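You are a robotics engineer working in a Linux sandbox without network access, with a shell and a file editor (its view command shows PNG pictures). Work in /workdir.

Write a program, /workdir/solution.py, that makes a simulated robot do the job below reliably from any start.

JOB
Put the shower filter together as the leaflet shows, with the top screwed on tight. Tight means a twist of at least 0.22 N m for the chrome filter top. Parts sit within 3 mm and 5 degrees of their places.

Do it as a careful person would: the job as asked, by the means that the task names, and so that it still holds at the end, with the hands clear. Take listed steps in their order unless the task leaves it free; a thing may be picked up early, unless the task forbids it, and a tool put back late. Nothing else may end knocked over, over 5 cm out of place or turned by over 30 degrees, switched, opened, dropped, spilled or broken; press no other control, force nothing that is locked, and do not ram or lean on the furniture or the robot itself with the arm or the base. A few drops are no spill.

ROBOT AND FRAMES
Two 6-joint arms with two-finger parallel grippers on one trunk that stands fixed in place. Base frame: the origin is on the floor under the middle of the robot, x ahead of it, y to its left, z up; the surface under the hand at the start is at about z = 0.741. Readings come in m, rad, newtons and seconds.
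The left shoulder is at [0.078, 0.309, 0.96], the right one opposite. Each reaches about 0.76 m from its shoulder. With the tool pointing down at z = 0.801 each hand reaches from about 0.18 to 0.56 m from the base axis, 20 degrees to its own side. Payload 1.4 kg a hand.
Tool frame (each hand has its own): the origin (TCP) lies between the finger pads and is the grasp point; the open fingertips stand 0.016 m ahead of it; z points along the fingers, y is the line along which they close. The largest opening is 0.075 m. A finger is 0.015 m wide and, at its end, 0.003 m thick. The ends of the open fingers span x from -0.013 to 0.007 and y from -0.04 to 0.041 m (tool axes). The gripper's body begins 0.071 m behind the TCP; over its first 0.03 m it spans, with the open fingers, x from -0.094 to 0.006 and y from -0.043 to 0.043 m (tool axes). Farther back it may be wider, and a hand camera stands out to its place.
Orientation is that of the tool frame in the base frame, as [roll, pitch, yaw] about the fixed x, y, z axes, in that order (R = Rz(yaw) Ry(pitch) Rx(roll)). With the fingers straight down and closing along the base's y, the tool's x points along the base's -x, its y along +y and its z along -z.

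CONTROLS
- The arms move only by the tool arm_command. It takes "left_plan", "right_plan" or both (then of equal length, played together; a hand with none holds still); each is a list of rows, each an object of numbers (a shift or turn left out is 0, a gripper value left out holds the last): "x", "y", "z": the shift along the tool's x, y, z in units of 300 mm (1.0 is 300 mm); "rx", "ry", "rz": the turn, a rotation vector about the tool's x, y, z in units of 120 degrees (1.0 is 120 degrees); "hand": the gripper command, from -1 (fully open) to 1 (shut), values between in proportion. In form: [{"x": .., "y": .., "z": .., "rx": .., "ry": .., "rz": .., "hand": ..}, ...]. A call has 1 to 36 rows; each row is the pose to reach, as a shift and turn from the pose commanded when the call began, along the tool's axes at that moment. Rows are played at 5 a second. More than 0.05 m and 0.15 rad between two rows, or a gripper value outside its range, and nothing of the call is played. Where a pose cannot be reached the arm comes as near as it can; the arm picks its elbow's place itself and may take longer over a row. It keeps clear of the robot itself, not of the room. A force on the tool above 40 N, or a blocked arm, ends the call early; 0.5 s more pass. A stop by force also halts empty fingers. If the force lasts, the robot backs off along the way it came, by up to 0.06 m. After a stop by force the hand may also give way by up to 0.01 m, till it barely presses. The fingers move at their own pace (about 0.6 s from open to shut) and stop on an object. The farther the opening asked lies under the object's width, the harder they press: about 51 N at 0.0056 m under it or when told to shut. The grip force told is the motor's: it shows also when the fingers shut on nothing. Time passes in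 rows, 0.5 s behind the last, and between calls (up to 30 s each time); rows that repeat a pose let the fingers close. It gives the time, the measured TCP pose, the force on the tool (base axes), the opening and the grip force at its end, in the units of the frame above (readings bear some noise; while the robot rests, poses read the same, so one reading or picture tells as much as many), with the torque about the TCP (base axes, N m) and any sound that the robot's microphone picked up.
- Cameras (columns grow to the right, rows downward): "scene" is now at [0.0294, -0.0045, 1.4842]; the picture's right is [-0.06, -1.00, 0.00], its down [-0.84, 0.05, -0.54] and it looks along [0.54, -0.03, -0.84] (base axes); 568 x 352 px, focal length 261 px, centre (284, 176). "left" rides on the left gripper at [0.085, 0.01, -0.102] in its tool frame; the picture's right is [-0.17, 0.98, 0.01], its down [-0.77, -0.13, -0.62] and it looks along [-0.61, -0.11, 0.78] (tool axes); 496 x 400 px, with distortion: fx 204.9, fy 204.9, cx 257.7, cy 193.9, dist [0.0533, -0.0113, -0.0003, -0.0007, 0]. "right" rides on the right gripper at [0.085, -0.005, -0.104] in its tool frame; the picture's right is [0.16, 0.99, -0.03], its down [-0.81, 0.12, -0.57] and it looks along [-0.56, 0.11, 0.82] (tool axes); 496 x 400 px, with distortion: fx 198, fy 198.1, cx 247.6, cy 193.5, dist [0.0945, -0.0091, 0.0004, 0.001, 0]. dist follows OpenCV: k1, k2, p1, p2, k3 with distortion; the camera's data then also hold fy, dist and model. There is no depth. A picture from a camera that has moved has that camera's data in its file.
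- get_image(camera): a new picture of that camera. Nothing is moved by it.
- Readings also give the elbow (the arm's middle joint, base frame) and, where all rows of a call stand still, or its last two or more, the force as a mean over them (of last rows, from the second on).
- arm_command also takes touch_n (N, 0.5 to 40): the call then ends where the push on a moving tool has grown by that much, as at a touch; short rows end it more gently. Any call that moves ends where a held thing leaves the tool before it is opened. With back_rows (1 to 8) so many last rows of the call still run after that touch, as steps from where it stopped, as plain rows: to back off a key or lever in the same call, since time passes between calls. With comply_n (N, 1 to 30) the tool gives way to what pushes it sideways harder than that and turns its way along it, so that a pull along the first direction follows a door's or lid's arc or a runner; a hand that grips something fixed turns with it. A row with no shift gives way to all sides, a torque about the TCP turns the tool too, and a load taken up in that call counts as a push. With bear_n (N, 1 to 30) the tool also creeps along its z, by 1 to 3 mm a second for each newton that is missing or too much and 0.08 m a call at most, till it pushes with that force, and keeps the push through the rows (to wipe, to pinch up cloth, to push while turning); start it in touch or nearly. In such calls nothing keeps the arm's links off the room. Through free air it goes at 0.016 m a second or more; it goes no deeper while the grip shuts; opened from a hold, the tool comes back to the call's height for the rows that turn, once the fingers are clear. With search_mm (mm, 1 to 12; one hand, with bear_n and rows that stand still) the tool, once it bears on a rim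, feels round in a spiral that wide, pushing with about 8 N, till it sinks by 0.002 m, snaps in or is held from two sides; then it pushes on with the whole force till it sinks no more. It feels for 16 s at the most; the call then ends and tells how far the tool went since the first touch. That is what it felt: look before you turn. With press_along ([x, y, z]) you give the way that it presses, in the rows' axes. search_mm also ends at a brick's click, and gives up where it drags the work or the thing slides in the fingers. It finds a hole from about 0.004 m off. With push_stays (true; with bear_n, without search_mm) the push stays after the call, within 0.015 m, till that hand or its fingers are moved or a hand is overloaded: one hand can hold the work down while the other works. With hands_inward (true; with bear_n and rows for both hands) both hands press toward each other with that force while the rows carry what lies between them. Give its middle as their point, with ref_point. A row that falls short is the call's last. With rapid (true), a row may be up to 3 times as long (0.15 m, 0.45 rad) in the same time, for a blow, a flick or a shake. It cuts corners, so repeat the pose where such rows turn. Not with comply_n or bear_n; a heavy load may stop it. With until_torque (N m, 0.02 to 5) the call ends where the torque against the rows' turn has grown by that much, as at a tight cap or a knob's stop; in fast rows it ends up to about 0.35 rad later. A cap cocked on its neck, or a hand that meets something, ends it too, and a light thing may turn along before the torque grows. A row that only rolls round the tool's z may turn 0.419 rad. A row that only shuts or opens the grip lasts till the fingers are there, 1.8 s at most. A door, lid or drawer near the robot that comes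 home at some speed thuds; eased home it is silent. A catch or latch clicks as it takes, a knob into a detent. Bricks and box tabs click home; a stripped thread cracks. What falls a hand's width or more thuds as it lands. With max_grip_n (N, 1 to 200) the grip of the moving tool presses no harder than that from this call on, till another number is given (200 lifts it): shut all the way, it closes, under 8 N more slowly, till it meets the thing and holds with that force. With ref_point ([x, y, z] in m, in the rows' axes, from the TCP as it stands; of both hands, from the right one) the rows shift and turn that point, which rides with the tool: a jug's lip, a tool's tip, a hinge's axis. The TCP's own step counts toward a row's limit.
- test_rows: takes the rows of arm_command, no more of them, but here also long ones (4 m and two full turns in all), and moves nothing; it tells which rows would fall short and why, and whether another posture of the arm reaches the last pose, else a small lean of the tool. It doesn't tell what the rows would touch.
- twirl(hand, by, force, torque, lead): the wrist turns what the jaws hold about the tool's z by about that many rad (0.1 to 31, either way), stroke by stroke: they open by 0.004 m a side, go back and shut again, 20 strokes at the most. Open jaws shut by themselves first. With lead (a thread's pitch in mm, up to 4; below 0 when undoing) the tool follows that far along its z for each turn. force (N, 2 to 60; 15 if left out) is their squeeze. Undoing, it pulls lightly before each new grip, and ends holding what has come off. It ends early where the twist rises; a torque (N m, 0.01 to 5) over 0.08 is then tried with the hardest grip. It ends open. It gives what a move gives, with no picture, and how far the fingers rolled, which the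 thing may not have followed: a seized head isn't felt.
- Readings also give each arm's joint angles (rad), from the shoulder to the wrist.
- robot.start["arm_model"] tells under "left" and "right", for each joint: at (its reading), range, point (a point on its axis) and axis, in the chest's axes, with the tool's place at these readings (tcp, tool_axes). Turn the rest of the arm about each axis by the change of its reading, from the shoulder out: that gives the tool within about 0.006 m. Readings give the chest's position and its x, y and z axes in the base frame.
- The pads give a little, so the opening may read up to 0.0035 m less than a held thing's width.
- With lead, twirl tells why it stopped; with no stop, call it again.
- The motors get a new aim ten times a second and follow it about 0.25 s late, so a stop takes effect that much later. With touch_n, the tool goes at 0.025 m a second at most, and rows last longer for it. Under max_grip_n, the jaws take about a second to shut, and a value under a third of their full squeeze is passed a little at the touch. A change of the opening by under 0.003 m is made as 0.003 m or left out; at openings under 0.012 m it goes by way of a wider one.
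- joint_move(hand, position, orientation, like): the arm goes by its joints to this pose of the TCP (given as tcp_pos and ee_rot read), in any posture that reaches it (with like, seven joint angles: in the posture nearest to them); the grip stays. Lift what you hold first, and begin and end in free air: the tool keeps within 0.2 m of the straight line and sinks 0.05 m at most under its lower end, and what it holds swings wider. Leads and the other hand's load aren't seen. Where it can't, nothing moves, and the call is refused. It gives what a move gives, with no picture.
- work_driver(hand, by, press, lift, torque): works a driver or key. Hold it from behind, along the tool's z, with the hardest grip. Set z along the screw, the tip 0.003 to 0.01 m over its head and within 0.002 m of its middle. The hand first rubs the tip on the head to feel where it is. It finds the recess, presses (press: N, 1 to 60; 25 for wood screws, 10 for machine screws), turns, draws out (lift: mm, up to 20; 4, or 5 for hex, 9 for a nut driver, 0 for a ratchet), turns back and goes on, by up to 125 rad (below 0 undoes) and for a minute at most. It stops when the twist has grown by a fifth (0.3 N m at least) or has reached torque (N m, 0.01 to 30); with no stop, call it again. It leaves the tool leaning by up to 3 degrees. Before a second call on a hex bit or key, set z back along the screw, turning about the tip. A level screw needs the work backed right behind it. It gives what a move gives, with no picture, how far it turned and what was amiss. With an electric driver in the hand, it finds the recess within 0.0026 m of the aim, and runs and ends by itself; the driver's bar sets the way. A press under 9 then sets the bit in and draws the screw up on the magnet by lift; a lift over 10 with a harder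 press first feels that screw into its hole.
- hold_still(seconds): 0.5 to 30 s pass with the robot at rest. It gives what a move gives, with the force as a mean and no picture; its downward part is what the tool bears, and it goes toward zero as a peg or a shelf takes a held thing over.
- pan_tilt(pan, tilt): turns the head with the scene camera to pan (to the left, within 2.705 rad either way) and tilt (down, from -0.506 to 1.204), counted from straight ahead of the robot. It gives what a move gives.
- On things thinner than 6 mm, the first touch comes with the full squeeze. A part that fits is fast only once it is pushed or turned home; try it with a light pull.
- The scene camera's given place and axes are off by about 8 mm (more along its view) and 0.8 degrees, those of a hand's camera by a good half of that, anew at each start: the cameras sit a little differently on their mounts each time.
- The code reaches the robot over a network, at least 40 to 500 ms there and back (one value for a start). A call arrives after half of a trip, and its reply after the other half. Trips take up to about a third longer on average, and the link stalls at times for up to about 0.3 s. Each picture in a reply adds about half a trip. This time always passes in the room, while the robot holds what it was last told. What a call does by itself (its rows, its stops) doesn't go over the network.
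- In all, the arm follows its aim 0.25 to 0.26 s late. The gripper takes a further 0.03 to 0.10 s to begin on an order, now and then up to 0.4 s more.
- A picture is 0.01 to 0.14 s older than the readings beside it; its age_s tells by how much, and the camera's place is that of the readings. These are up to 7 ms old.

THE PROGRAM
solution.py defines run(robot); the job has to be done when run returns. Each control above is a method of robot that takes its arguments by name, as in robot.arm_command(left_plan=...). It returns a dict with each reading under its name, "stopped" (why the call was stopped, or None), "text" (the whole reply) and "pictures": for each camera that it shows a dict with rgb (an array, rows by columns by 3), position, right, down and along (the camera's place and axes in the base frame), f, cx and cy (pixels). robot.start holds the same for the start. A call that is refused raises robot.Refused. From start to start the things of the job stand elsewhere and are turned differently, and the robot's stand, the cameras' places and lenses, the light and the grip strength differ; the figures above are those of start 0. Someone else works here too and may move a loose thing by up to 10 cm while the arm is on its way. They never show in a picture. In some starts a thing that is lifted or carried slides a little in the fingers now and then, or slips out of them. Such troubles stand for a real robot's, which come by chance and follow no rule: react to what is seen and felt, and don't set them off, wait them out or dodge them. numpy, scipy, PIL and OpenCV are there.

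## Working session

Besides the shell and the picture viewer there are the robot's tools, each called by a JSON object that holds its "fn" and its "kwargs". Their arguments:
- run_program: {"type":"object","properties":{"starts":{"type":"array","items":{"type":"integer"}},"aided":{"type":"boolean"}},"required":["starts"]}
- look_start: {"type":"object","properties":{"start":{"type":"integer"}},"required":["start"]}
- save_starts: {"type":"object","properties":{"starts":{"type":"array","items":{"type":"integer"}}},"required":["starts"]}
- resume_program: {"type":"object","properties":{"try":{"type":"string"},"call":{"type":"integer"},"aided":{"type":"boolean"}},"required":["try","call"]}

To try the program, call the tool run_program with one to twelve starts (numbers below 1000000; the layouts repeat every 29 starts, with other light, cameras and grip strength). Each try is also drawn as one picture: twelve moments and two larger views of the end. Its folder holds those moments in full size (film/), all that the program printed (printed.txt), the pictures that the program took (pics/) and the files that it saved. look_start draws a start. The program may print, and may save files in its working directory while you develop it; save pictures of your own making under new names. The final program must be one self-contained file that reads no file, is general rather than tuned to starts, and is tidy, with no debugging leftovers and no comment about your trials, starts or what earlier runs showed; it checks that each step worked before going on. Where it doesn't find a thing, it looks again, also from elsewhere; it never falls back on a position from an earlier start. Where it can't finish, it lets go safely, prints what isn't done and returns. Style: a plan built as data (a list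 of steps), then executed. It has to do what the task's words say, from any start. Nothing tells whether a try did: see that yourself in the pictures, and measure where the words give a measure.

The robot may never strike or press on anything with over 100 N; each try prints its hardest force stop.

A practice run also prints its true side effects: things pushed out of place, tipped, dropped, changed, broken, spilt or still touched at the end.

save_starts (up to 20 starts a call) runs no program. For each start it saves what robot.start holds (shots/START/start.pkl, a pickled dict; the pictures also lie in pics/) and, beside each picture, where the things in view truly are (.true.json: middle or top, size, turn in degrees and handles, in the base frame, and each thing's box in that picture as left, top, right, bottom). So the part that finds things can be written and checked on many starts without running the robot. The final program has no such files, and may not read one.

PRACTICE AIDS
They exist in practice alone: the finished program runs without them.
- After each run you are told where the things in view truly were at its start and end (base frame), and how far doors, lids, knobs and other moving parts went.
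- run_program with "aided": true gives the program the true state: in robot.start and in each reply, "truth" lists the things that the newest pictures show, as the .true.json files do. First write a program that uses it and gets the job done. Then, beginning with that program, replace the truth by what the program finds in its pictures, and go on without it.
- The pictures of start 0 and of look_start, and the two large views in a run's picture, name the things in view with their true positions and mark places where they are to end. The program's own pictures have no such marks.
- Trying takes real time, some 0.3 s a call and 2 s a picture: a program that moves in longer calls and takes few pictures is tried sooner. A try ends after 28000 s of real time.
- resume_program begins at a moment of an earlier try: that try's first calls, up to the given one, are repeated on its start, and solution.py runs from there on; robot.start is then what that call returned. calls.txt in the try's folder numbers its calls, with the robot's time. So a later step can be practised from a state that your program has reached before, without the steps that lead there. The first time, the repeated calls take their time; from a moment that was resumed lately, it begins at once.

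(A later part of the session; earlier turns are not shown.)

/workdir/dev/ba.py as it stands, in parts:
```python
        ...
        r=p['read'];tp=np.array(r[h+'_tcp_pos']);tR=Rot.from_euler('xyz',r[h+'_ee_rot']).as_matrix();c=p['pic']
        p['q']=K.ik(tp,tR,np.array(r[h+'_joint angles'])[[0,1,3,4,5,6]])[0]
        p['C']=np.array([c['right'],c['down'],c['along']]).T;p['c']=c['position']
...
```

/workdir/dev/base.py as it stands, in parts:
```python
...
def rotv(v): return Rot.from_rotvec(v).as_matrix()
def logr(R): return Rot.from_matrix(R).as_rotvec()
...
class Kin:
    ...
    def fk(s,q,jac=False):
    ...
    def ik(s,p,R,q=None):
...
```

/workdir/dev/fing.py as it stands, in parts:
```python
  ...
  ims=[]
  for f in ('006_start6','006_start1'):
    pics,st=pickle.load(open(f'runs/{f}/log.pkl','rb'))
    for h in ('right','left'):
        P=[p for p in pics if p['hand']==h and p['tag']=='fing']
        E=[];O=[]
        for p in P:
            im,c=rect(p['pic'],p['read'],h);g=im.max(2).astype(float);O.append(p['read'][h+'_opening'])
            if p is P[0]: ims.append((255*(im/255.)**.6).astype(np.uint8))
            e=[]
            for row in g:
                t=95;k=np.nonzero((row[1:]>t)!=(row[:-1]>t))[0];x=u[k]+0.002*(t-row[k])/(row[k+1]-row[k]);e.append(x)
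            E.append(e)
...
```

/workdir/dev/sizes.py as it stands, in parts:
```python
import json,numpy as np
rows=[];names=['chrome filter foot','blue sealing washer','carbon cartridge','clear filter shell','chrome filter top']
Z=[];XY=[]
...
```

View /workdir/view/a.png

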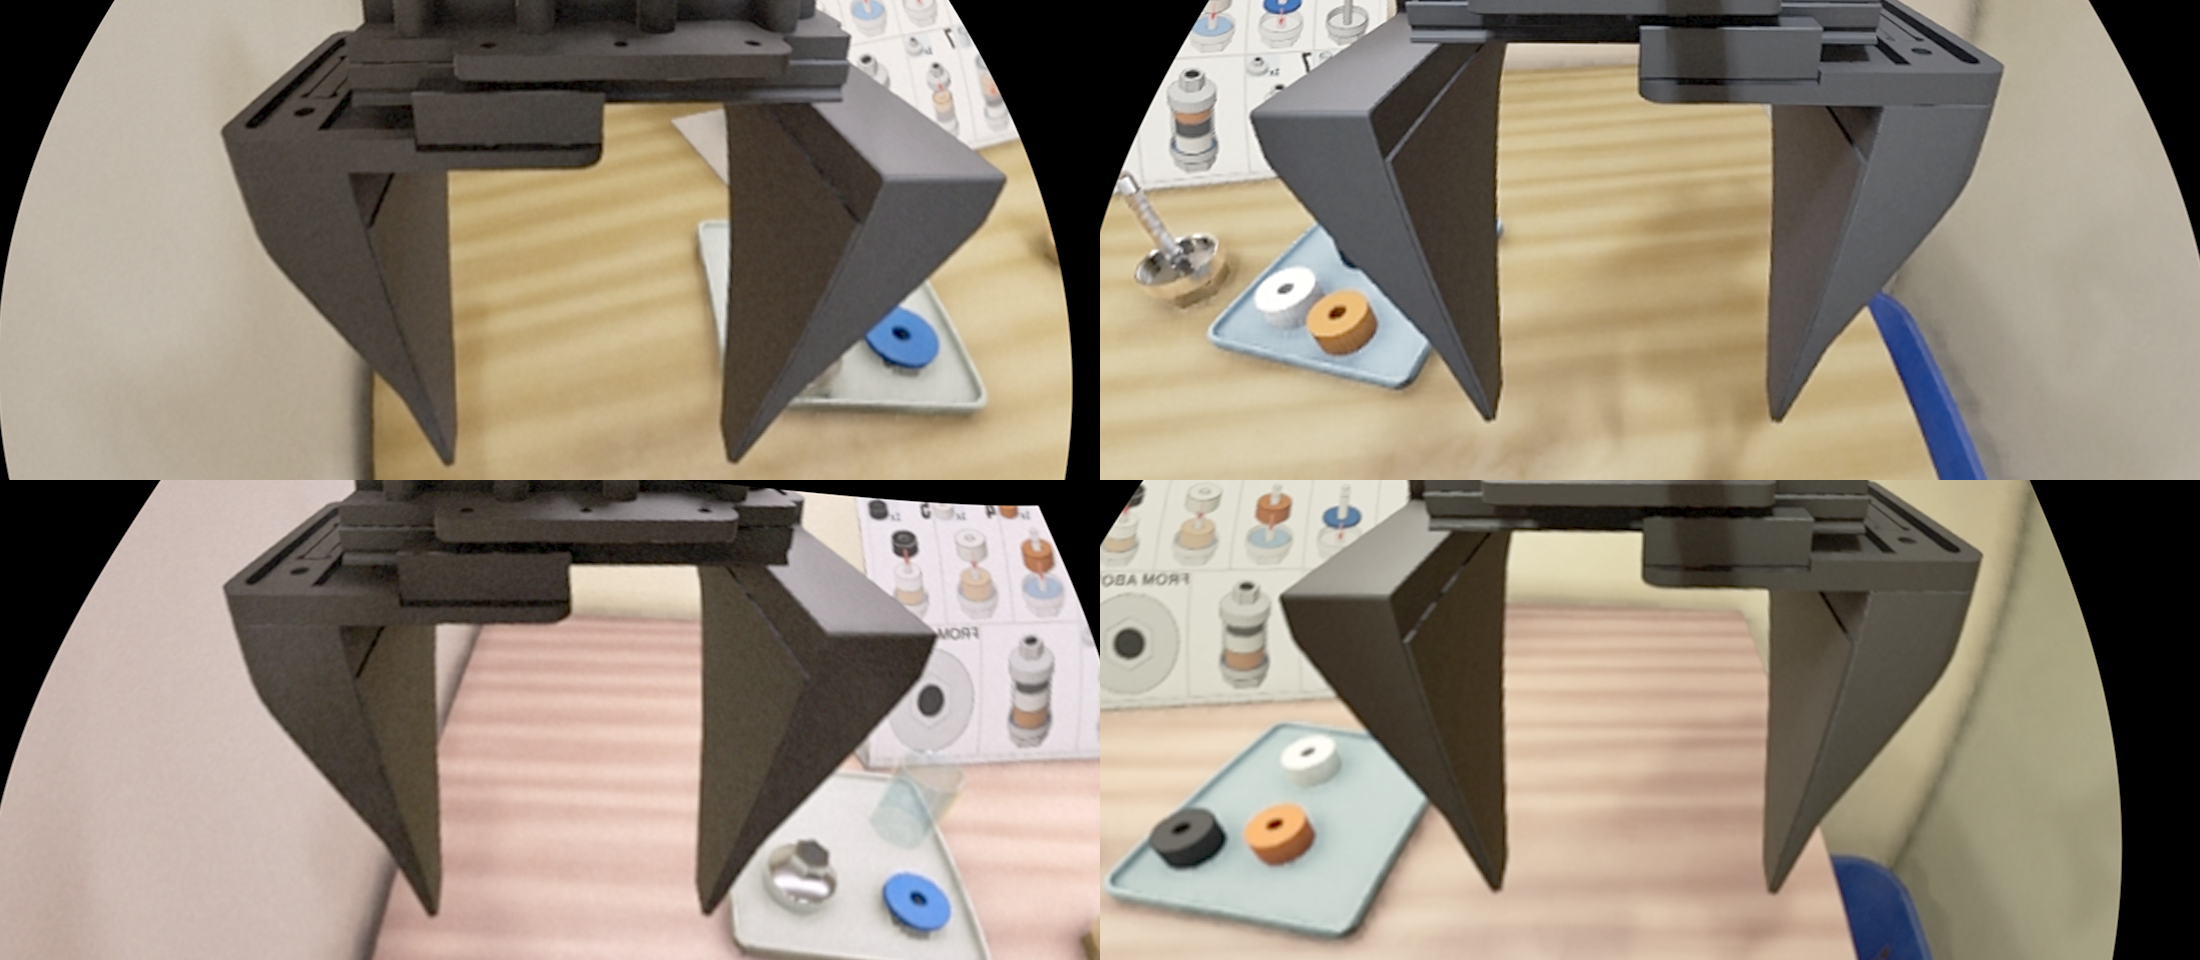

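```bash
cd /workdir; cat > dev/vis0.py <<'E'
import sys; sys.path.insert(0,'dev')
from base import *
def unit(v): return v/np.maximum(np.linalg.norm(v,axis=-1,keepdims=True),1e-12)
class Picture:
    def __init__(s,d):
        s.rgb=np.asarray(d['rgb']);s.img=cv2.GaussianBlur(s.rgb.astype(np.float32),(0,0),0.6)
        s.f=np.array([d['f'],d.get('fy',d['f'])]);s.c=np.array([d['cx'],d['cy']])-CSHIFT;s.dist=np.array(d.get('dist',np.zeros(5)),float)
        u,_,v=np.linalg.svd(np.array([d['right'],d['down'],d['along']]).T);s.R=u@v;s.p=np.array(d['position'],float)
    def pixels(s,X):
        xy=X[...,:2]/np.maximum(X[...,2:],1e-3);xy=np.clip(xy,-1.6,1.6);x,y=xy[...,0],xy[...,1];r=x*x+y*y;k1,k2,p1,p2,k3=s.dist
        g=1+r*(k1+r*(k2+r*k3))
        return np.stack([x*g+2*p1*x*y+p2*(r+2*x*x),y*g+p1*(r+2*y*y)+2*p2*x*y],-1)*s.f+s.c
    def project(s,X): return s.pixels((X-s.p)@s.R)
    def inside(s,px,m=3):
        h,w=s.rgb.shape[:2];return (px[...,0]>m)&(px[...,0]<w-1-m)&(px[...,1]>m)&(px[...,1]<h-1-m)
CSHIFT=0.5
def sample(img,px):
    sh=px.shape[:-1];m=px.reshape(-1,sh[-1],2).astype(np.float32)
    return cv2.remap(img,m,None,cv2.INTER_LINEAR,borderMode=cv2.BORDER_REPLICATE).reshape(sh+(-1,))
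def find_edges(pic,px,n,reach,sign=None,sat=6.):
    d=np.arange(-np.ceil(2*reach)-1,np.ceil(2*reach)+1.01,0.5);t=n[:,::-1]*[1,-1]
    line=px[:,None]+d[None,:,None]*n[:,None]
    prof=sum(sample(pic.img,line+k*t[:,None]) for k in (-1,0,1))/3
    g=prof[:,2:]-prof[:,:-2];d=d[1:-1]
    m=np.sqrt((g*g).mean(-1)) if sign is None else np.maximum(g@sign,0)
    a,b,c=m[:,:-2],m[:,1:-1],m[:,2:]
    off=d[1:-1]+0.25*(c-a)/np.maximum(2*b-a-c,1e-6)
    sc=np.where((b>=a)&(b>c),np.sqrt(b)*np.exp(-0.5*(d[1:-1]/reach)**2),0);k=sc.argmax(1);i=np.arange(len(k))
    ok=sc[i,k]>0;b=b[i,k]
    return np.where(ok,off[i,k],0),ok*b*b/(b*b+sat*sat)
def normals(pic,X,T):
    px=pic.pixels(X);t=unit(pic.pixels(X+1e-4*T)-px);return px,t[:,::-1]*[1,-1]
E
cat > dev/fing2.py <<'E'
import sys; sys.path.insert(0,'dev')
from vis0 import *
from scipy.optimize import least_squares
V0=np.array([[7,19.5,-50],[7,5,-7],[7,1.5,14.5],[7,0,14.5],[-7,0,14],[-22,0,-6],[-42,0,-38]])/1000.
NS=[12,8,2,5,8,8]
def outline(V,op):
    P=[];T=[]
    for sg in (1,-1):
        W=(V+[0,op/2,0])*[1,sg,1]
        for a,b,n in zip(W[:-1],W[1:],NS):
            t=(np.arange(n)+.5)/n;P.append(a+t[:,None]*(b-a));T.append(np.tile(unit(b-a)*sg,(n,1)))
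    return np.vstack(P),np.vstack(T)
D=[]
for s in range(29):
    st=pickle.load(open(f'shots/{s}/start.pkl','rb'))
    for h in ('left','right'):
        pic=Picture(st['pictures'][h]);tp=np.array(st[h+'_tcp_pos']);tR=Rot.from_euler('xyz',st[h+'_ee_rot']).as_matrix()
        D.append(dict(pic=pic,C=tR.T@pic.R,c=tR.T@(pic.p-tp),op=st[h+'_opening'],x=np.zeros(6),n=(s,h)))
sig=np.r_[[.004]*3,[.008]*3]
def cam(d,x,V):
    P,T=outline(V,d['op']);C=rotv(x[3:])@d['C'];return (P-d['c']-x[:3])@C,T@C
SG=-np.ones(3)/3
def meas(d,V,reach):
    px,n=normals(d['pic'],*cam(d,d['x'],V));off,w=find_edges(d['pic'],px,n,reach,SG);d['tgt']=px+off[:,None]*n;d['nn']=n;d['w']=w
def res(d,x,V): return ((d['pic'].pixels(cam(d,x,V)[0])-d['tgt'])*d['nn']).sum(1)*d['w']
V=V0.copy()
free=[(0,1),(1,1),(1,2),(2,1),(2,2),(3,2),(4,0),(4,2),(5,0),(6,0)]
for it in range(6):
    for d in D:
        for reach in ((12,8,4,2) if it==0 else (1.5,)):
            meas(d,V,reach);d['x']=least_squares(lambda x:np.r_[res(d,x,V),x/sig*.5],d['x'],loss='soft_l1',f_scale=reach/4,x_scale=sig).x
    def mk(y):
        W=V.copy()
        for v,k in zip(y,free):W[k]+=v/1000
        return W
    y=least_squares(lambda y:np.concatenate([res(d,d['x'],mk(y)) for d in D]+[y*.3]),np.zeros(len(free)),loss='soft_l1',f_scale=.3).x;V=mk(y)
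    X=np.array([d['x'] for d in D]);print((V*1000).round(1).tolist(),X.mean(0)*1000,X.std(0)*1000,np.mean([np.abs(res(d,d['x'],V)).mean() for d in D]))
ims=[]
for d in D:
    print(d['n'],(d['c']*1000).round(1),(d['x']*1000).round(1),np.abs(res(d,d['x'],V)).mean().round(2))
for d in D[:12]:
    im=cv2.resize(d['pic'].rgb,None,fx=2,fy=2,interpolation=cv2.INTER_CUBIC)
    for p in d['pic'].pixels(cam(d,d['x'],V)[0]): cv2.circle(im,tuple(np.round((p+.5)*2-.5).astype(int)),1,(255,0,0),-1)
    ims.append(im[300:680,200:800])
cv2.imwrite('view/a.png',np.vstack([np.hstack(ims[i:i+3]) for i in range(0,12,3)])[:,:,::-1])
E
python3 dev/fing2.py
```

```text
[[7.0, 20.2, -50.0], [7.0, 6.7, -15.1], [7.0, 2.2, 12.1], [7.0, 0.0, 13.5], [-5.6, 0.0, 14.7], [-22.6, 0.0, -6.0], [-43.7, 0.0, -38.0]] [-3.5492 -0.9874 -2.5166 -0.0806 26.8578  0.5254] [3.3427 2.2452 4.3329 5.9358 5.2463 3.2639] 0.20436675985934763
[[7.0, 20.2, -50.0], [7.0, 6.5, -14.8], [7.0, 2.3, 12.0], [7.0, 0.0, 13.5], [-5.2, 0.0, 14.7], [-22.5, 0.0, -6.0], [-43.9, 0.0, -38.0]] [-3.7103 -0.9196 -2.6993  0.2398 28.1445  0.8198] [3.3225 2.2381 4.348  5.36   4.9461 4.2534] 0.13083533787881277
[[7.0, 20.3, -50.0], [7.0, 6.5, -14.8], [7.0, 2.3, 11.9], [7.0, 0.0, 13.5], [-5.1, 0.0, 14.7], [-22.5, 0.0, -6.0], [-43.8, 0.0, -38.0]] [-3.6642 -0.9131 -2.6899  0.2684 27.6981  0.8569] [3.3225 2.2431 4.3536 5.3268 4.9632 4.3621] 0.128052773884207
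[[7.0, 20.3, -50.0], [7.0, 6.5, -14.8], [7.0, 2.3, 11.9], [7.0, 0.0, 13.4], [-5.1, 0.0, 14.7], [-22.5, 0.0, -6.0], [-43.8, 0.0, -38.0]] [-3.6237 -0.9091 -2.6765  0.2769 27.3008  0.8814] [3.3246 2.2475 4.3528 5.3072 4.9346 4.3131] 0.12800541313589142
[[7.0, 20.3, -50.0], [7.0, 6.5, -14.8], [7.0, 2.3, 11.9], [7.0, 0.0, 13.4], [-5.1, 0.0, 14.7], [-22.5, 0.0, -6.0], [-43.8, 0.0, -38.0]] [-3.5769 -0.9107 -2.6635  0.2706 26.8508  0.8734] [3.3284 2.2463 4.3513 5.3142 4.9138 4.3468] 0.12804499139630632
[[7.0, 20.3, -50.0], [7.0, 6.5, -14.8], [7.0, 2.3, 11.9], [7.0, 0.0, 13.4], [-5.1, 0.0, 14.7], [-22.4, 0.0, -6.0], [-43.7, 0.0, -38.0]] [-3.5363 -0.9139 -2.6457  0.2612 26.4385  0.8545] [3.3303 2.2496 4.3502 5.2824 4.9161 4.3608] 0.12813044451161493
(0, 'left') [  85.4   11.1 -102.1] [-0.4 -5.5 -4.2  6.2 23.5  1.9] 0.12
(0, 'right') [  85.1   -4.2 -104.8] [-9.1  2.6  2.2  1.6 32.1  5.2] 0.11
(1, 'left') [  80.     3.6 -102.8] [-1.9  0.6  1.4 -3.9 32.6  3.5] 0.16
(1, 'right') [  80.4   -6.  -107.2] [-8.9 -4.7  0.6  8.3 20.3 -3.8] 0.12
(2, 'left') [  84.3    8.2 -105.5] [-0.8 -3.8 -2.4 -7.5 27.3  1.7] 0.1
(2, 'right') [  87.5   -1.7 -107.6] [-6.9  2.1 -0.1  3.9 24.7 -5.3] 0.11
(3, 'left') [  77.4    6.7 -102. ] [-6.7 -0.5  3.6  4.3 22.2 17. ] 0.15
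(3, 'right') [  80.    -8.1 -106.5] [-3.9 -1.  -2.5  6.2 28.2 -1.4] 0.15
(4, 'left') [  87.3    7.9 -107.6] [ 1.2 -1.5 -9.3  3.5 37.6 -1.9] 0.11
(4, 'right') [  80.6   -0.6 -104. ] [-3.4 -2.3 -6.7  3.4 39.9  1.7] 0.09
(5, 'left') [  88.     7.2 -103.9] [-4.7 -3.9  1.   5.6 28.9  8.2] 0.1
(5, 'right') [  81.4   -4.3 -107.1] [-4.2 -1.9 -4.6  9.4 28.1  1.1] 0.11
(6, 'left') [  81.6    3.3 -103.5] [ 1.4  0.1 -0.5 -8.5 29.5  3.3] 0.11
(6, 'right') [  82.5   -5.3 -104.1] [-2.8 -1.1 -3.3  0.  21.8 -6. ] 0.1
(7, 'left') [  80.1    2.  -102.4] [ 0.4  0.3 -8.9  0.3 29.4  2. ] 0.09
(7, 'right') [  82.9   -6.1 -105.8] [-4.  -0.1  5.1 -4.  28.6  1. ] 0.11
(8, 'left') [  84.5    5.4 -107.6] [-3.8 -3.  -4.5 -4.  25.1  4. ] 0.13
(8, 'right') [  83.1   -2.7 -104.7] [  1.3  -1.8 -10.2   1.   32.3   3.2] 0.1
(9, 'left') [  88.    14.3 -106.2] [-4.6  2.3 -2.5 -5.  24.7 -0.4] 0.16
(9, 'right') [  85.5   -7.3 -105.3] [-2.  -1.9 -7.8 -3.6 28.2  4. ] 0.14
(10, 'left') [  84.4   11.2 -101.8] [-7.6 -3.3 -3.2  2.6 26.4  2.2] 0.13
(10, 'right') [  82.6   -4.4 -106.3] [-4.  -3.4 -4.2  5.  26.1 -1.4] 0.11
(11, 'left') [  78.9   13.1 -103.6] [ 0.9 -4.1 -7.7  2.7 23.  -1.8] 0.13
(11, 'right') [  83.2   -3.1 -102.5] [ 2.9  0.  -5.   0.2 29.7 -1.1] 0.1
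(12, 'left') [  75.5   13.3 -101.6] [-5.3  2.  -2.8 -0.1 27.1 -0.6] 0.19
(12, 'right') [  82.2   -7.5 -107.7] [-3.6 -2.1 -0.5  8.5 26.2  1.3] 0.14
(13, 'left') [  84.7    2.6 -102.1] [-8.3 -6.2 -5.5  5.3 30.3 -6.5] 0.11
(13, 'right') [  82.7  -10.4 -106. ] [-4.7 -0.7 -7.7 -8.  11.5 -0.4] 0.15
(14, 'left') [  78.1    9.9 -104.3] [-2.   1.6  5.7  3.8 24.7  0.5] 0.15
(14, 'right') [  79.6  -11.2 -103.1] [-1.6  1.3  6.1 -1.9 27.9 -0.5] 0.15
(15, 'left') [  87.     4.2 -104.1] [-1.9  0.5 -8.3 -9.8 25.5  6.8] 0.12
(15, 'right') [  78.1  -10.5 -105.5] [-10.5  -0.    3.8   2.3  23.3  -5.6] 0.16
(16, 'left') [  87.4    3.9 -103.8] [-2.1 -1.1 -0.9  0.4 33.  -2.3] 0.1
(16, 'right') [  82.8   -7.6 -105.8] [-6.7 -4.   0.1 -7.8 27.   3.1] 0.16
(17, 'left') [  87.7   13.5 -105.9] [ -0.1   0.1 -11.1  -1.   32.5   2.4] 0.11
(17, 'right') [  80.4   -9.8 -108.7] [-7.4  2.7  2.   2.3 29.1  6.2] 0.15
(18, 'left') [  79.1    7.2 -103.7] [-2.9 -0.7  1.6 -1.4 18.6  2.2] 0.13
(18, 'right') [  86.5   -8.8 -105.8] [ 1.   3.4 -6.2  5.3 27.1  4.7] 0.13
(19, 'left') [  88.7    7.2 -106.4] [-0.4  0.5 -3.6 -7.9 23.3  0. ] 0.13
(19, 'right') [  85.6  -10.9 -108.4] [ 1.3 -3.5 -3.6 -0.3 33.7 -5.8] 0.18
(20, 'left') [  85.5    5.4 -104.6] [-5.2  1.5 -4.7  3.3 23.3 -0.2] 0.1
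(20, 'right') [  76.    -4.5 -103.2] [-2.   0.8 -4.7  0.3 30.9  0.8] 0.08
(21, 'left') [  82.6    5.7 -104.2] [-0.6 -1.3 -3.   1.9 21.6 -1.2] 0.1
(21, 'right') [  77.6   -4.1 -104.9] [-6.2  2.1 -3.1 -6.1 25.   1.8] 0.11
(22, 'left') [  78.6   13.9 -102.4] [-0.3 -1.8 -3.  -6.2 25.1  2.6] 0.17
(22, 'right') [  81.4  -12.1 -104.4] [-7.7 -2.6  4.6  6.  26.1 -4.8] 0.18
(23, 'left') [  78.1    3.6 -103.4] [-0.  -2.2 -9.9  2.5 16.2 -2.2] 0.09
(23, 'right') [  83.5  -13.2 -104.4] [-2.6  0.4 -6.  -0.3 22.3  1. ] 0.13
(24, 'left') [  79.1   13.7 -103.5] [-5.7  1.3 -6.3 -9.9 32.6  1.8] 0.16
(24, 'right') [  80.4  -11.3 -103. ] [-4.2  2.3  1.   2.1 22.6  0.4] 0.16
(25, 'left') [  86.3    8.4 -106.6] [-7.8 -3.7  1.8 -9.8 17.1 -1.6] 0.11
(25, 'right') [  81.8   -1.5 -108.4] [ 1.3 -3.  -5.2  3.7 30.2  4.8] 0.11
(26, 'left') [  76.7   11.7 -103.9] [-3.7  0.1 -8.2 -2.  23.6 10.1] 0.13
(26, 'right') [  85.1   -1.7 -106.5] [-9.5 -1.5  1.3  4.3 28.  -9.8] 0.12
(27, 'left') [  83.    14.4 -102.4] [-2.2  2.4 -3.7  2.1 24.2 -3.1] 0.17
(27, 'right') [  81.9   -5.  -106.7] [-6.8 -3.   2.  11.4 27.1 -3.5] 0.11
(28, 'left') [  88.3   11.5 -106.3] [-8.7 -1.6 -5.8 -9.  24.   3.4] 0.11
(28, 'right') [  78.6   -3.9 -107.5] [-6.6 -1.2  3.9  3.4 22.8  6.6] 0.14
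```

View /workdir/view/a.png

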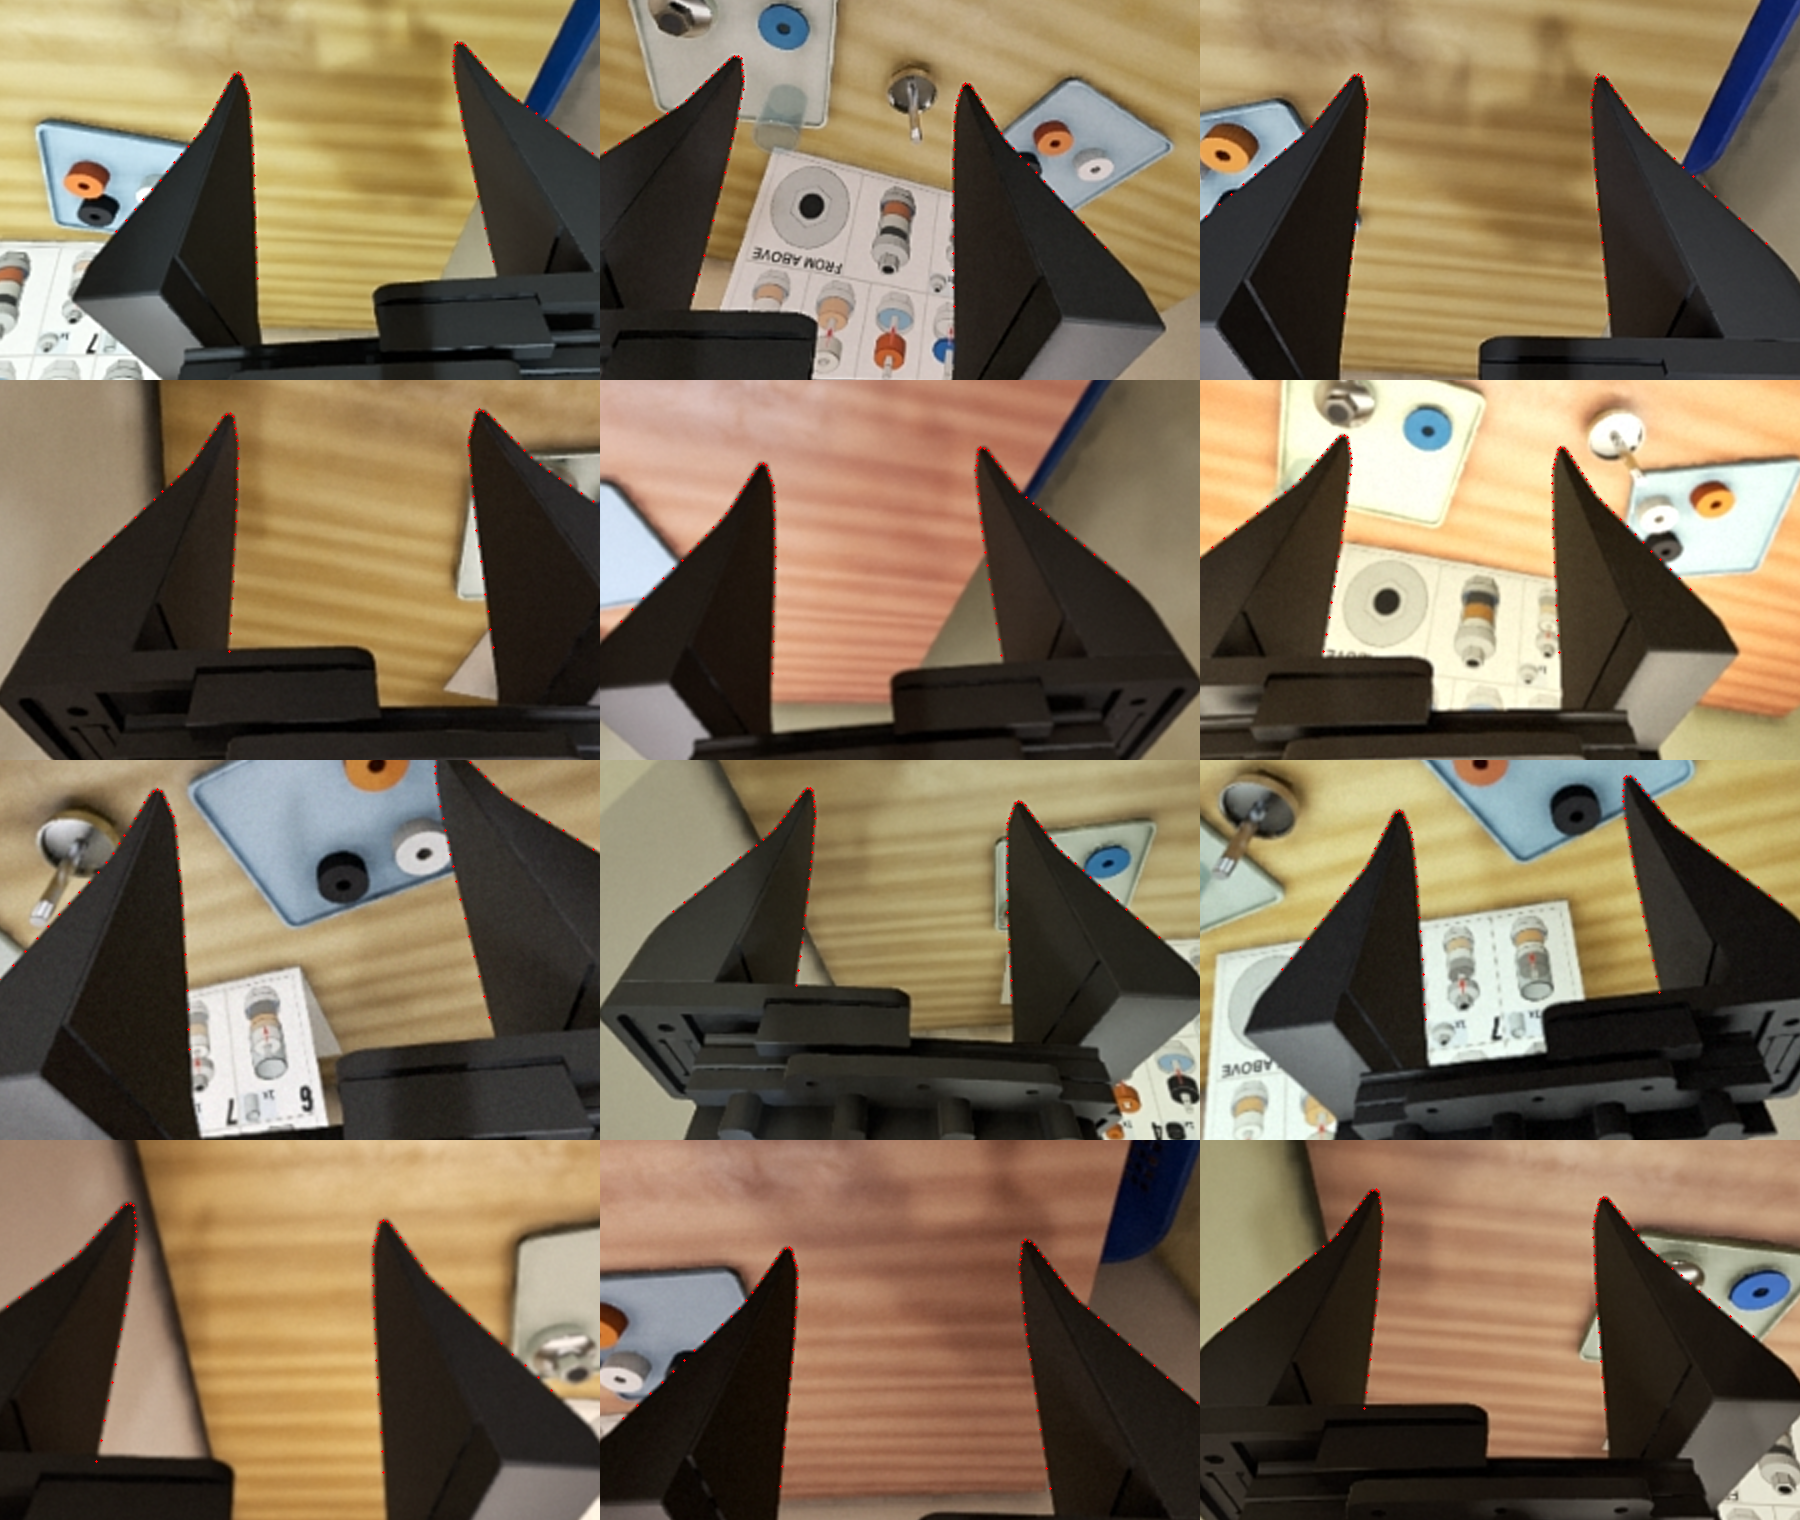

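```bash
cd /workdir; python3 - <<'E'
import re
s=open('dev/fing2.py').read()
s=s.replace("W=(V+[0,op/2,0])*[1,sg,1]","W=(V+[0,op/2,0])*[1,sg,1]+[0,0.0006,0]")
s=s.replace("    X=np.array([d['x'] for d in D]);print","""    X=np.array([d['x'] for d in D]);xm=X.mean(0)*[1,0,1,0,1,0];cm=np.mean([d['c'] for d in D],0)
    V=(V-cm-xm[:3])@rotv(xm[3:])+cm
    for d in D:d['x']=d['x']-xm
    print""")
s=s.replace("for d in D:\n    print(d['n']","for d in D[:0]:\n    print(d['n']")
s+='''
for f in ('006_start6','006_start1'):
    pics,st=pickle.load(open(f'runs/{f}/log.pkl','rb'))
    for p in pics:
        if p['tag']!='fing':continue
        h=p['hand'];st=p['read'];pic=Picture(p['pic']);tp=np.array(st[h+'_tcp_pos']);tR=Rot.from_euler('xyz',st[h+'_ee_rot']).as_matrix()
        d=dict(pic=pic,C=tR.T@pic.R,c=tR.T@(pic.p-tp),op=st[h+'_opening'],x=np.zeros(6))
        for reach in (12,8,4,2,1.5):
            meas(d,V,reach);d['x']=least_squares(lambda x:np.r_[res(d,x,V),x/sig*.5],d['x'],loss='soft_l1',f_scale=reach/4,x_scale=sig).x
        print(f,h,d['op'],(d['x']*1000).round(1),np.abs(res(d,d['x'],V)).mean().round(2))
'''
open('dev/fing3.py','w').write(s)
E
python3 dev/fing3.py
```

```text
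[[9.0, 20.2, -49.4], [8.1, 6.7, -14.5], [7.4, 2.2, 12.7], [7.3, 0.0, 14.0], [-5.3, 0.0, 14.9], [-21.7, 0.0, -6.3], [-42.0, 0.0, -38.8]] [-3.5524 -0.3984 -2.5157 -0.1311 26.8931  0.4755] [3.3425 2.2478 4.3327 5.9157 5.2694 3.3146] 0.23654722119720112
[[9.1, 20.2, -49.3], [8.1, 6.5, -14.2], [7.3, 2.3, 12.7], [7.3, 0.0, 14.1], [-4.9, 0.0, 15.0], [-21.6, 0.0, -6.2], [-42.1, 0.0, -38.8]] [-0.223  -0.3408 -0.245   0.1593  2.0723  0.6935] [3.3676 2.2388 4.2916 5.3739 4.5984 4.1989] 0.13069594836933127
[[9.1, 20.2, -49.3], [8.1, 6.5, -14.1], [7.3, 2.3, 12.8], [7.3, 0.0, 14.1], [-4.8, 0.0, 15.0], [-21.6, 0.0, -6.2], [-42.1, 0.0, -38.8]] [-0.0217 -0.3242 -0.0542  0.2191  0.3944  0.7936] [3.3697 2.2422 4.2929 5.3401 4.6128 4.3893] 0.12727681823699513
[[9.1, 20.2, -49.3], [8.1, 6.5, -14.1], [7.3, 2.3, 12.8], [7.3, 0.0, 14.1], [-4.8, 0.0, 15.1], [-21.6, 0.0, -6.2], [-42.1, 0.0, -38.8]] [-0.0261 -0.3272 -0.0541  0.2063  0.4455  0.7753] [3.3694 2.2395 4.2932 5.3458 4.6081 4.2597] 0.1263205285098428
[[9.1, 20.2, -49.3], [8.1, 6.5, -14.1], [7.3, 2.3, 12.9], [7.2, 0.0, 14.2], [-4.8, 0.0, 15.1], [-21.6, 0.0, -6.2], [-42.1, 0.0, -38.8]] [-0.0277 -0.3231 -0.0539  0.2224  0.4542  0.7932] [3.3686 2.2463 4.2974 5.353  4.5975 4.3588] 0.1267913184083085
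[[9.1, 20.2, -49.3], [8.1, 6.5, -14.1], [7.2, 2.3, 12.9], [7.2, 0.0, 14.2], [-4.8, 0.0, 15.1], [-21.6, 0.0, -6.2], [-42.1, 0.0, -38.8]] [-0.0249 -0.3211 -0.0434  0.2221  0.3834  0.8106] [3.3666 2.2402 4.2971 5.3238 4.5767 4.3576] 0.12649619780743027
006_start6 right 0.075 [ 0.7 -0.5 -0.6 -0.2 -4.5 -5.7] 0.1
006_start6 right 0.0491 [-0.3 -0.4 -0.6  0.5  2.2 -5.7] 0.16
006_start6 right 0.0231 [-2.6  0.1  1.   0.9  9.7 -2. ] 0.28
006_start6 right 0.0 [ 3.6  0.9 -5.9  3.5  3.7 10.4] 0.29
006_start6 left 0.075 [ 5.   0.7  2.2 -8.4  3.   3. ] 0.11
006_start6 left 0.0491 [ 4.   0.3  2.2 -8.8  8.9  0. ] 0.17
006_start6 left 0.0231 [ 1.4  0.4  3.7 -7.9 18.4  0.6] 0.31
006_start6 left 0.0 [ 9.   0.5 -3.4 -8.9  4.6 -0.9] 0.34
006_start1 right 0.075 [-5.3 -4.1  3.1  8.4 -6.3 -4.8] 0.11
006_start1 right 0.049 [-6.7 -3.9  3.4  9.4  1.4 -3.9] 0.15
006_start1 right 0.0221 [-8.2 -2.9  4.5 13.1  7.6  1.7] 0.28
006_start1 right 0.0 [ -0.8   5.5  -3.5  30.3  -1.6 103.1] 0.25
006_start1 left 0.075 [ 1.5  1.2  4.  -3.6  6.6  3.3] 0.16
006_start1 left 0.049 [ 0.4  0.6  4.4 -5.5 11.2 -0.5] 0.18
006_start1 left 0.023 [-2.   0.6  5.8 -5.8 21.8  0.9] 0.33
006_start1 left 0.0 [ 5.3  0.6 -1.4 -7.2  9.1 -2. ] 0.35
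```

```bash
cd /workdir; cat >> dev/vis0.py <<'E'
UP=np.array([0,0,1.])
def outline(sh,base,R,s,eye,gap=0.003):
    e=R.T@(eye-base)/s*1000;P=[];T=[];I=[]
    for i,(r,z) in enumerate(sh['rings']):
        n=max(12,int(2*np.pi*r/1000/gap));a=np.arange(n)*2*np.pi/n
        P.append(np.c_[r*np.cos(a),r*np.sin(a),np.full(n,z)]);T.append(np.c_[-np.sin(a),np.cos(a),np.zeros(n)]);I+=[i]*n
    for i,(r,z0,z1) in enumerate(sh['walls']):
        n=max(2,int((z1-z0)/1000/gap))
        for sg in (1,-1):
            a=np.arctan2(e[1],e[0])+sg*np.arccos(min(1,r/np.hypot(e[0],e[1])))
            P.append(np.c_[np.full(n,r*np.cos(a)),np.full(n,r*np.sin(a)),z0+(z1-z0)*(np.arange(n)+.5)/n]);T.append(np.tile([0,0,sg],(n,1)));I+=[100+i]*n
    P=np.vstack(P);T=np.vstack(T);vis=np.ones(len(P),bool);d=e-P
    for r,z0,z1 in sh['solids']:
        t0=(z0+.3-P[:,2])/d[:,2];t1=(z1-.3-P[:,2])/d[:,2];lo=np.maximum(np.minimum(t0,t1),0);hi=np.maximum(t0,t1)
        t=np.clip(-(P[:,:2]*d[:,:2]).sum(1)/(d[:,:2]**2).sum(1),lo,hi)
        vis&=~((hi>lo)&(np.linalg.norm(P[:,:2]+t[:,None]*d[:,:2],axis=1)<r-.3))
    return base+P[vis]@R.T*s/1000,T[vis]@R.T,np.array(I)[vis]
FV=np.array([[9.1,20.2,-49.3],[8.1,6.5,-14.1],[7.2,2.3,12.9],[7.2,0,14.2],[-4.8,0,15.1],[-21.6,0,-6.2],[-42.1,0,-38.8]])/1000
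def hand_mask(pic,tp,tR,op):
    m=np.zeros(pic.rgb.shape[:2],np.uint8)
    V=np.vstack([[[.009,.027,-.064]],FV,[[-.06,0,-.07],[.009,.03,-.09]]])
    for sg in (1,-1):
        cv2.fillPoly(m,[pic.project(tp+((V+[0,op/2,0])*[1,sg,1])@tR.T).round().astype(np.int32)],1)
    B=np.array([[.009,-.06,-.062],[.009,.06,-.062],[.009,.06,-.12],[.009,-.06,-.12]])
    cv2.fillPoly(m,[pic.project(tp+B@tR.T).round().astype(np.int32)],1)
    return cv2.dilate(m,np.ones((5,5)))>0
E
cat > dev/dims.py <<'E'
import sys; sys.path.insert(0,'dev')
from vis0 import *
from scipy.optimize import least_squares
CART=dict(rings=[(22.2,21.3),(6.2,21.3),(22.2,0)],walls=[(22.2,0,21.3)],solids=[(22.2,0,21.3)])
WASH=dict(rings=[(26.1,4.9),(6.2,4.9),(26.1,0)],walls=[],solids=[(26.1,0,4.9)])
INIT={('006_start6','right'):[0,1.26,.74,-1.9,-.88,4.66,0.7,-0.5,-0.6],('006_start6','left'):[0,1.49,-.61,-3.73,-.95,-1.48,5,.7,2.2],
('006_start1','right'):[0,1.32,1.06,-.17,3.64,-4.05,-5.3,-4.1,3.1],('006_start1','left'):[0,.4,1.96,.12,1.02,-.6,1.5,1.2,4]}
SC={'006_start6':0.989,'006_start1':1.052}
for f in SC:
  pics,st=pickle.load(open(f'runs/{f}/log.pkl','rb'));s=SC[f];T={t['name']:t for t in st['truth']};out=[]
  for h in ('right','left'):
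    P=[p for p in pics if p['hand']==h and p['tag']=='cal'];K=Kin(st,h);X=[]
    for p in P:
        r=p['read'];tp=np.array(r[h+'_tcp_pos']);tR=Rot.from_euler('xyz',r[h+'_ee_rot']).as_matrix();c=p['P']=Picture(p['pic'])
        p['q']=K.ik(tp,tR,np.array(r[h+'_joint angles'])[[0,1,3,4,5,6]])[0];p['tau']=K.fk(p['q'],True)[2][2,1:4]-[-.42,-.22,0]
        X.append(np.r_[tR.T@(c.p-tp),logr(tR.T@c.R)])
    X=np.mean(X,0);i0=np.array(INIT[f,h]);x=np.r_[np.radians(i0[:6]),i0[6:]/1000,np.zeros(6+12)];x0=x.copy();x0[:6]=0
    names=[n for n in T if 'washer' in n or n.endswith('cartridge')]
    def setp(x):
        for p in P:
            dq=x[:6].copy();dq[1:4]+=x[12:15]*p['tau'];tp,tR=K.fk(p['q']+dq);p['P'].R=tR@rotv(x[9:12])@rotv(X[3:]);p['P'].p=tp+tR@(X[:3]+x[6:9]);p['tool']=tp,tR
    def base(n,x): 
        k=names.index(n);t=T[n];return np.array(t['centre'])-[0,0,(0.0049 if 'washer' in n else .0213)*s/2]+x[15+3*k:18+3*k]
    setp(x);mask=hand_mask(P[0]['P'],*P[0]['tool'],0.075)
    def meas(x,reach):
        setp(x);O=[]
        for p in P:
            for n in names:
                c=p['P'];b=base(n,x);Q,Tn,I=outline(WASH if 'washer' in n else CART,b,np.eye(3),s,c.p)
                px,nn=normals(c,(Q-c.p)@c.R,Tn@c.R);ok=c.inside(px)
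                if ok.mean()<1: continue
                ok=~mask[px[:,1].astype(int),px[:,0].astype(int)]
                if ok.mean()<.9: continue
                off,w=find_edges(c,px,nn,reach);O.append((p,n,Q-b,px+off[:,None]*nn,nn,w*ok,I,off))
        return O
    best=[]
    for a in np.radians(np.arange(-2,2.01,.25)):
        x[0]=a;best.append((np.mean([(o[5]*(np.abs(o[7])<2)).mean() for o in meas(x,1.5)]),a))
    x[0]=max(best)[1]
    def res(x,O,sig):
        setp(x);return np.concatenate([((o[0]['P'].project(o[2]+base(o[1],x))-o[3])*o[4]).sum(1)*o[5] for o in O]+[(x-x0)/sig*.5]*10)
    for sag in (1e-5,.2):
        sig=np.r_[[.06]*6,[.001]*3,[.008]*3,[sag]*3,[.0003]*12]
        for reach in (6,3,1.5,1) if sag<.01 else (1,1):
            O=meas(x,reach);x=least_squares(res,x,args=(O,sig),loss='soft_l1',f_scale=reach/2,x_scale=sig,max_nfev=8).x
        print(f,h,len(O),np.abs(res(x,O,sig)).mean().round(3),np.degrees(x[:6]).round(2),(x[6:12]*1000).round(1),x[12:15],(x[15:]*1000).round(1))
    setp(x)
    for key in ('washer','cartridge'):
        print(key,{i:np.round(np.median(np.concatenate([o[7][o[6]==i]*np.linalg.norm(base(o[1],x)-o[0]['P'].p)/o[0]['P'].f[0]*1000 for o in O if key in o[1]]+[[0]])),2) for i in (0,1,2,100)})
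    out+=[(h,p['P'],p['tool']) for p in P]
  pickle.dump((out,T,s),open(f'dev/cal_{f}.pkl','wb'))
E
time python3 dev/dims.py
```

```text
006_start6 right 41 0.624 [-0.69  0.42  1.06 -1.64 -0.53  5.47] [-8.   1.4 -7.3  7.9 25.4 -7.6] [-0. -0. -0.] [-0.1 -0.5 -5.7 -0.   0.1  0.2  0.5  0.2  2.2 -0.1  0.2 -0.1]
006_start6 right 41 0.598 [-0.67  0.27  0.69 -1.04 -0.41  5.35] [-8.3  0.7 -5.9  3.8 26.1 -5.5] [-0.0104  0.0421 -0.093 ] [-0.2 -0.9 -3.8  0.1  0.1  0.2  0.3  0.2  3.3 -0.1  0.1 -0.2]
washer {0: np.float64(0.28), 1: np.float64(-0.23), 2: np.float64(0.06), 100: np.float64(0.0)}
cartridge {0: np.float64(0.0), 1: np.float64(0.0), 2: np.float64(0.0), 100: np.float64(0.28)}
006_start6 left 52 0.542 [ 0.63  0.69  0.08 -2.92 -0.55 -2.94] [  3.2   4.1   3.7  22.2   1.3 -25. ] [-0.  0.  0.] [-1.6 -0.1 -0.3  0.1  2.1  0.   0.4 -0.6  0.2  3.5  0.4 -0.1]
006_start6 left 52 0.505 [ 0.39  0.08  1.63 -4.   -0.61 -2.35] [  2.9   3.1  -1.3  17.    4.2 -18.7] [-0.0501 -0.0051  0.1206] [-0.1 -0.1 -0.  -0.2  2.3  0.1  0.2 -0.3 -0.   2.9 -0.   0. ]
washer {0: np.float64(0.28), 1: np.float64(0.22), 2: np.float64(0.46), 100: np.float64(0.0)}
cartridge {0: np.float64(0.0), 1: np.float64(0.0), 2: np.float64(0.2), 100: np.float64(0.0)}
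006_start1 right 25 0.347 [ 0.79  1.09  2.84 -2.6   4.15 -4.23] [-5.2 -4.7  2.9  1.8 -0.2  3.1] [-0. -0. -0.] [ 0.   0.1 -0.1 -0.1 -0.6 -0.4  0.2 -0.1  0.  -0.1  0.4  0.5]
006_start1 right 25 0.327 [ 0.79  0.61  3.94 -3.44  4.08 -4.22] [-5.6 -4.2  3.7  6.2  1.8  0.2] [-0.04    0.1106 -0.1137] [ 0.   0.2 -0.  -0.1 -0.7 -0.5  0.2 -0.1  0.  -0.1  0.3  0.3]
washer {0: np.float64(0.0), 1: np.float64(0.0), 2: np.float64(0.0), 100: np.float64(0.0)}
cartridge {0: np.float64(0.0), 1: np.float64(0.0), 2: np.float64(-0.08), 100: np.float64(0.0)}
006_start1 left 59 0.481 [-0.74 -1.77  5.42 -3.75 -0.47  1.19] [  6.1  -3.2  -1.1 -40.    5.4  40.9] [ 0. -0. -0.] [ 0.1 -0.  -0.  -0.7 -1.4  0.2  0.1  0.2  0.2 -1.3  0.2 -0.3]
006_start1 left 59 0.46 [-0.76 -0.51  2.1  -1.46 -0.45  1.08] [  5.9  -4.2   1.8 -42.6   3.   41.1] [ 0.0821 -0.255   0.1639] [ 0.1 -0.1  0.1 -0.2 -1.2  0.1  0.2  0.2 -0.2 -0.3  0.3 -0. ]
washer {0: np.float64(0.33), 1: np.float64(0.0), 2: np.float64(0.31), 100: np.float64(0.0)}
cartridge {0: np.float64(0.0), 1: np.float64(0.0), 2: np.float64(-0.0), 100: np.float64(-0.2)}
real	0m23.632s
user	0m34.826s
sys	0m0.594s
```

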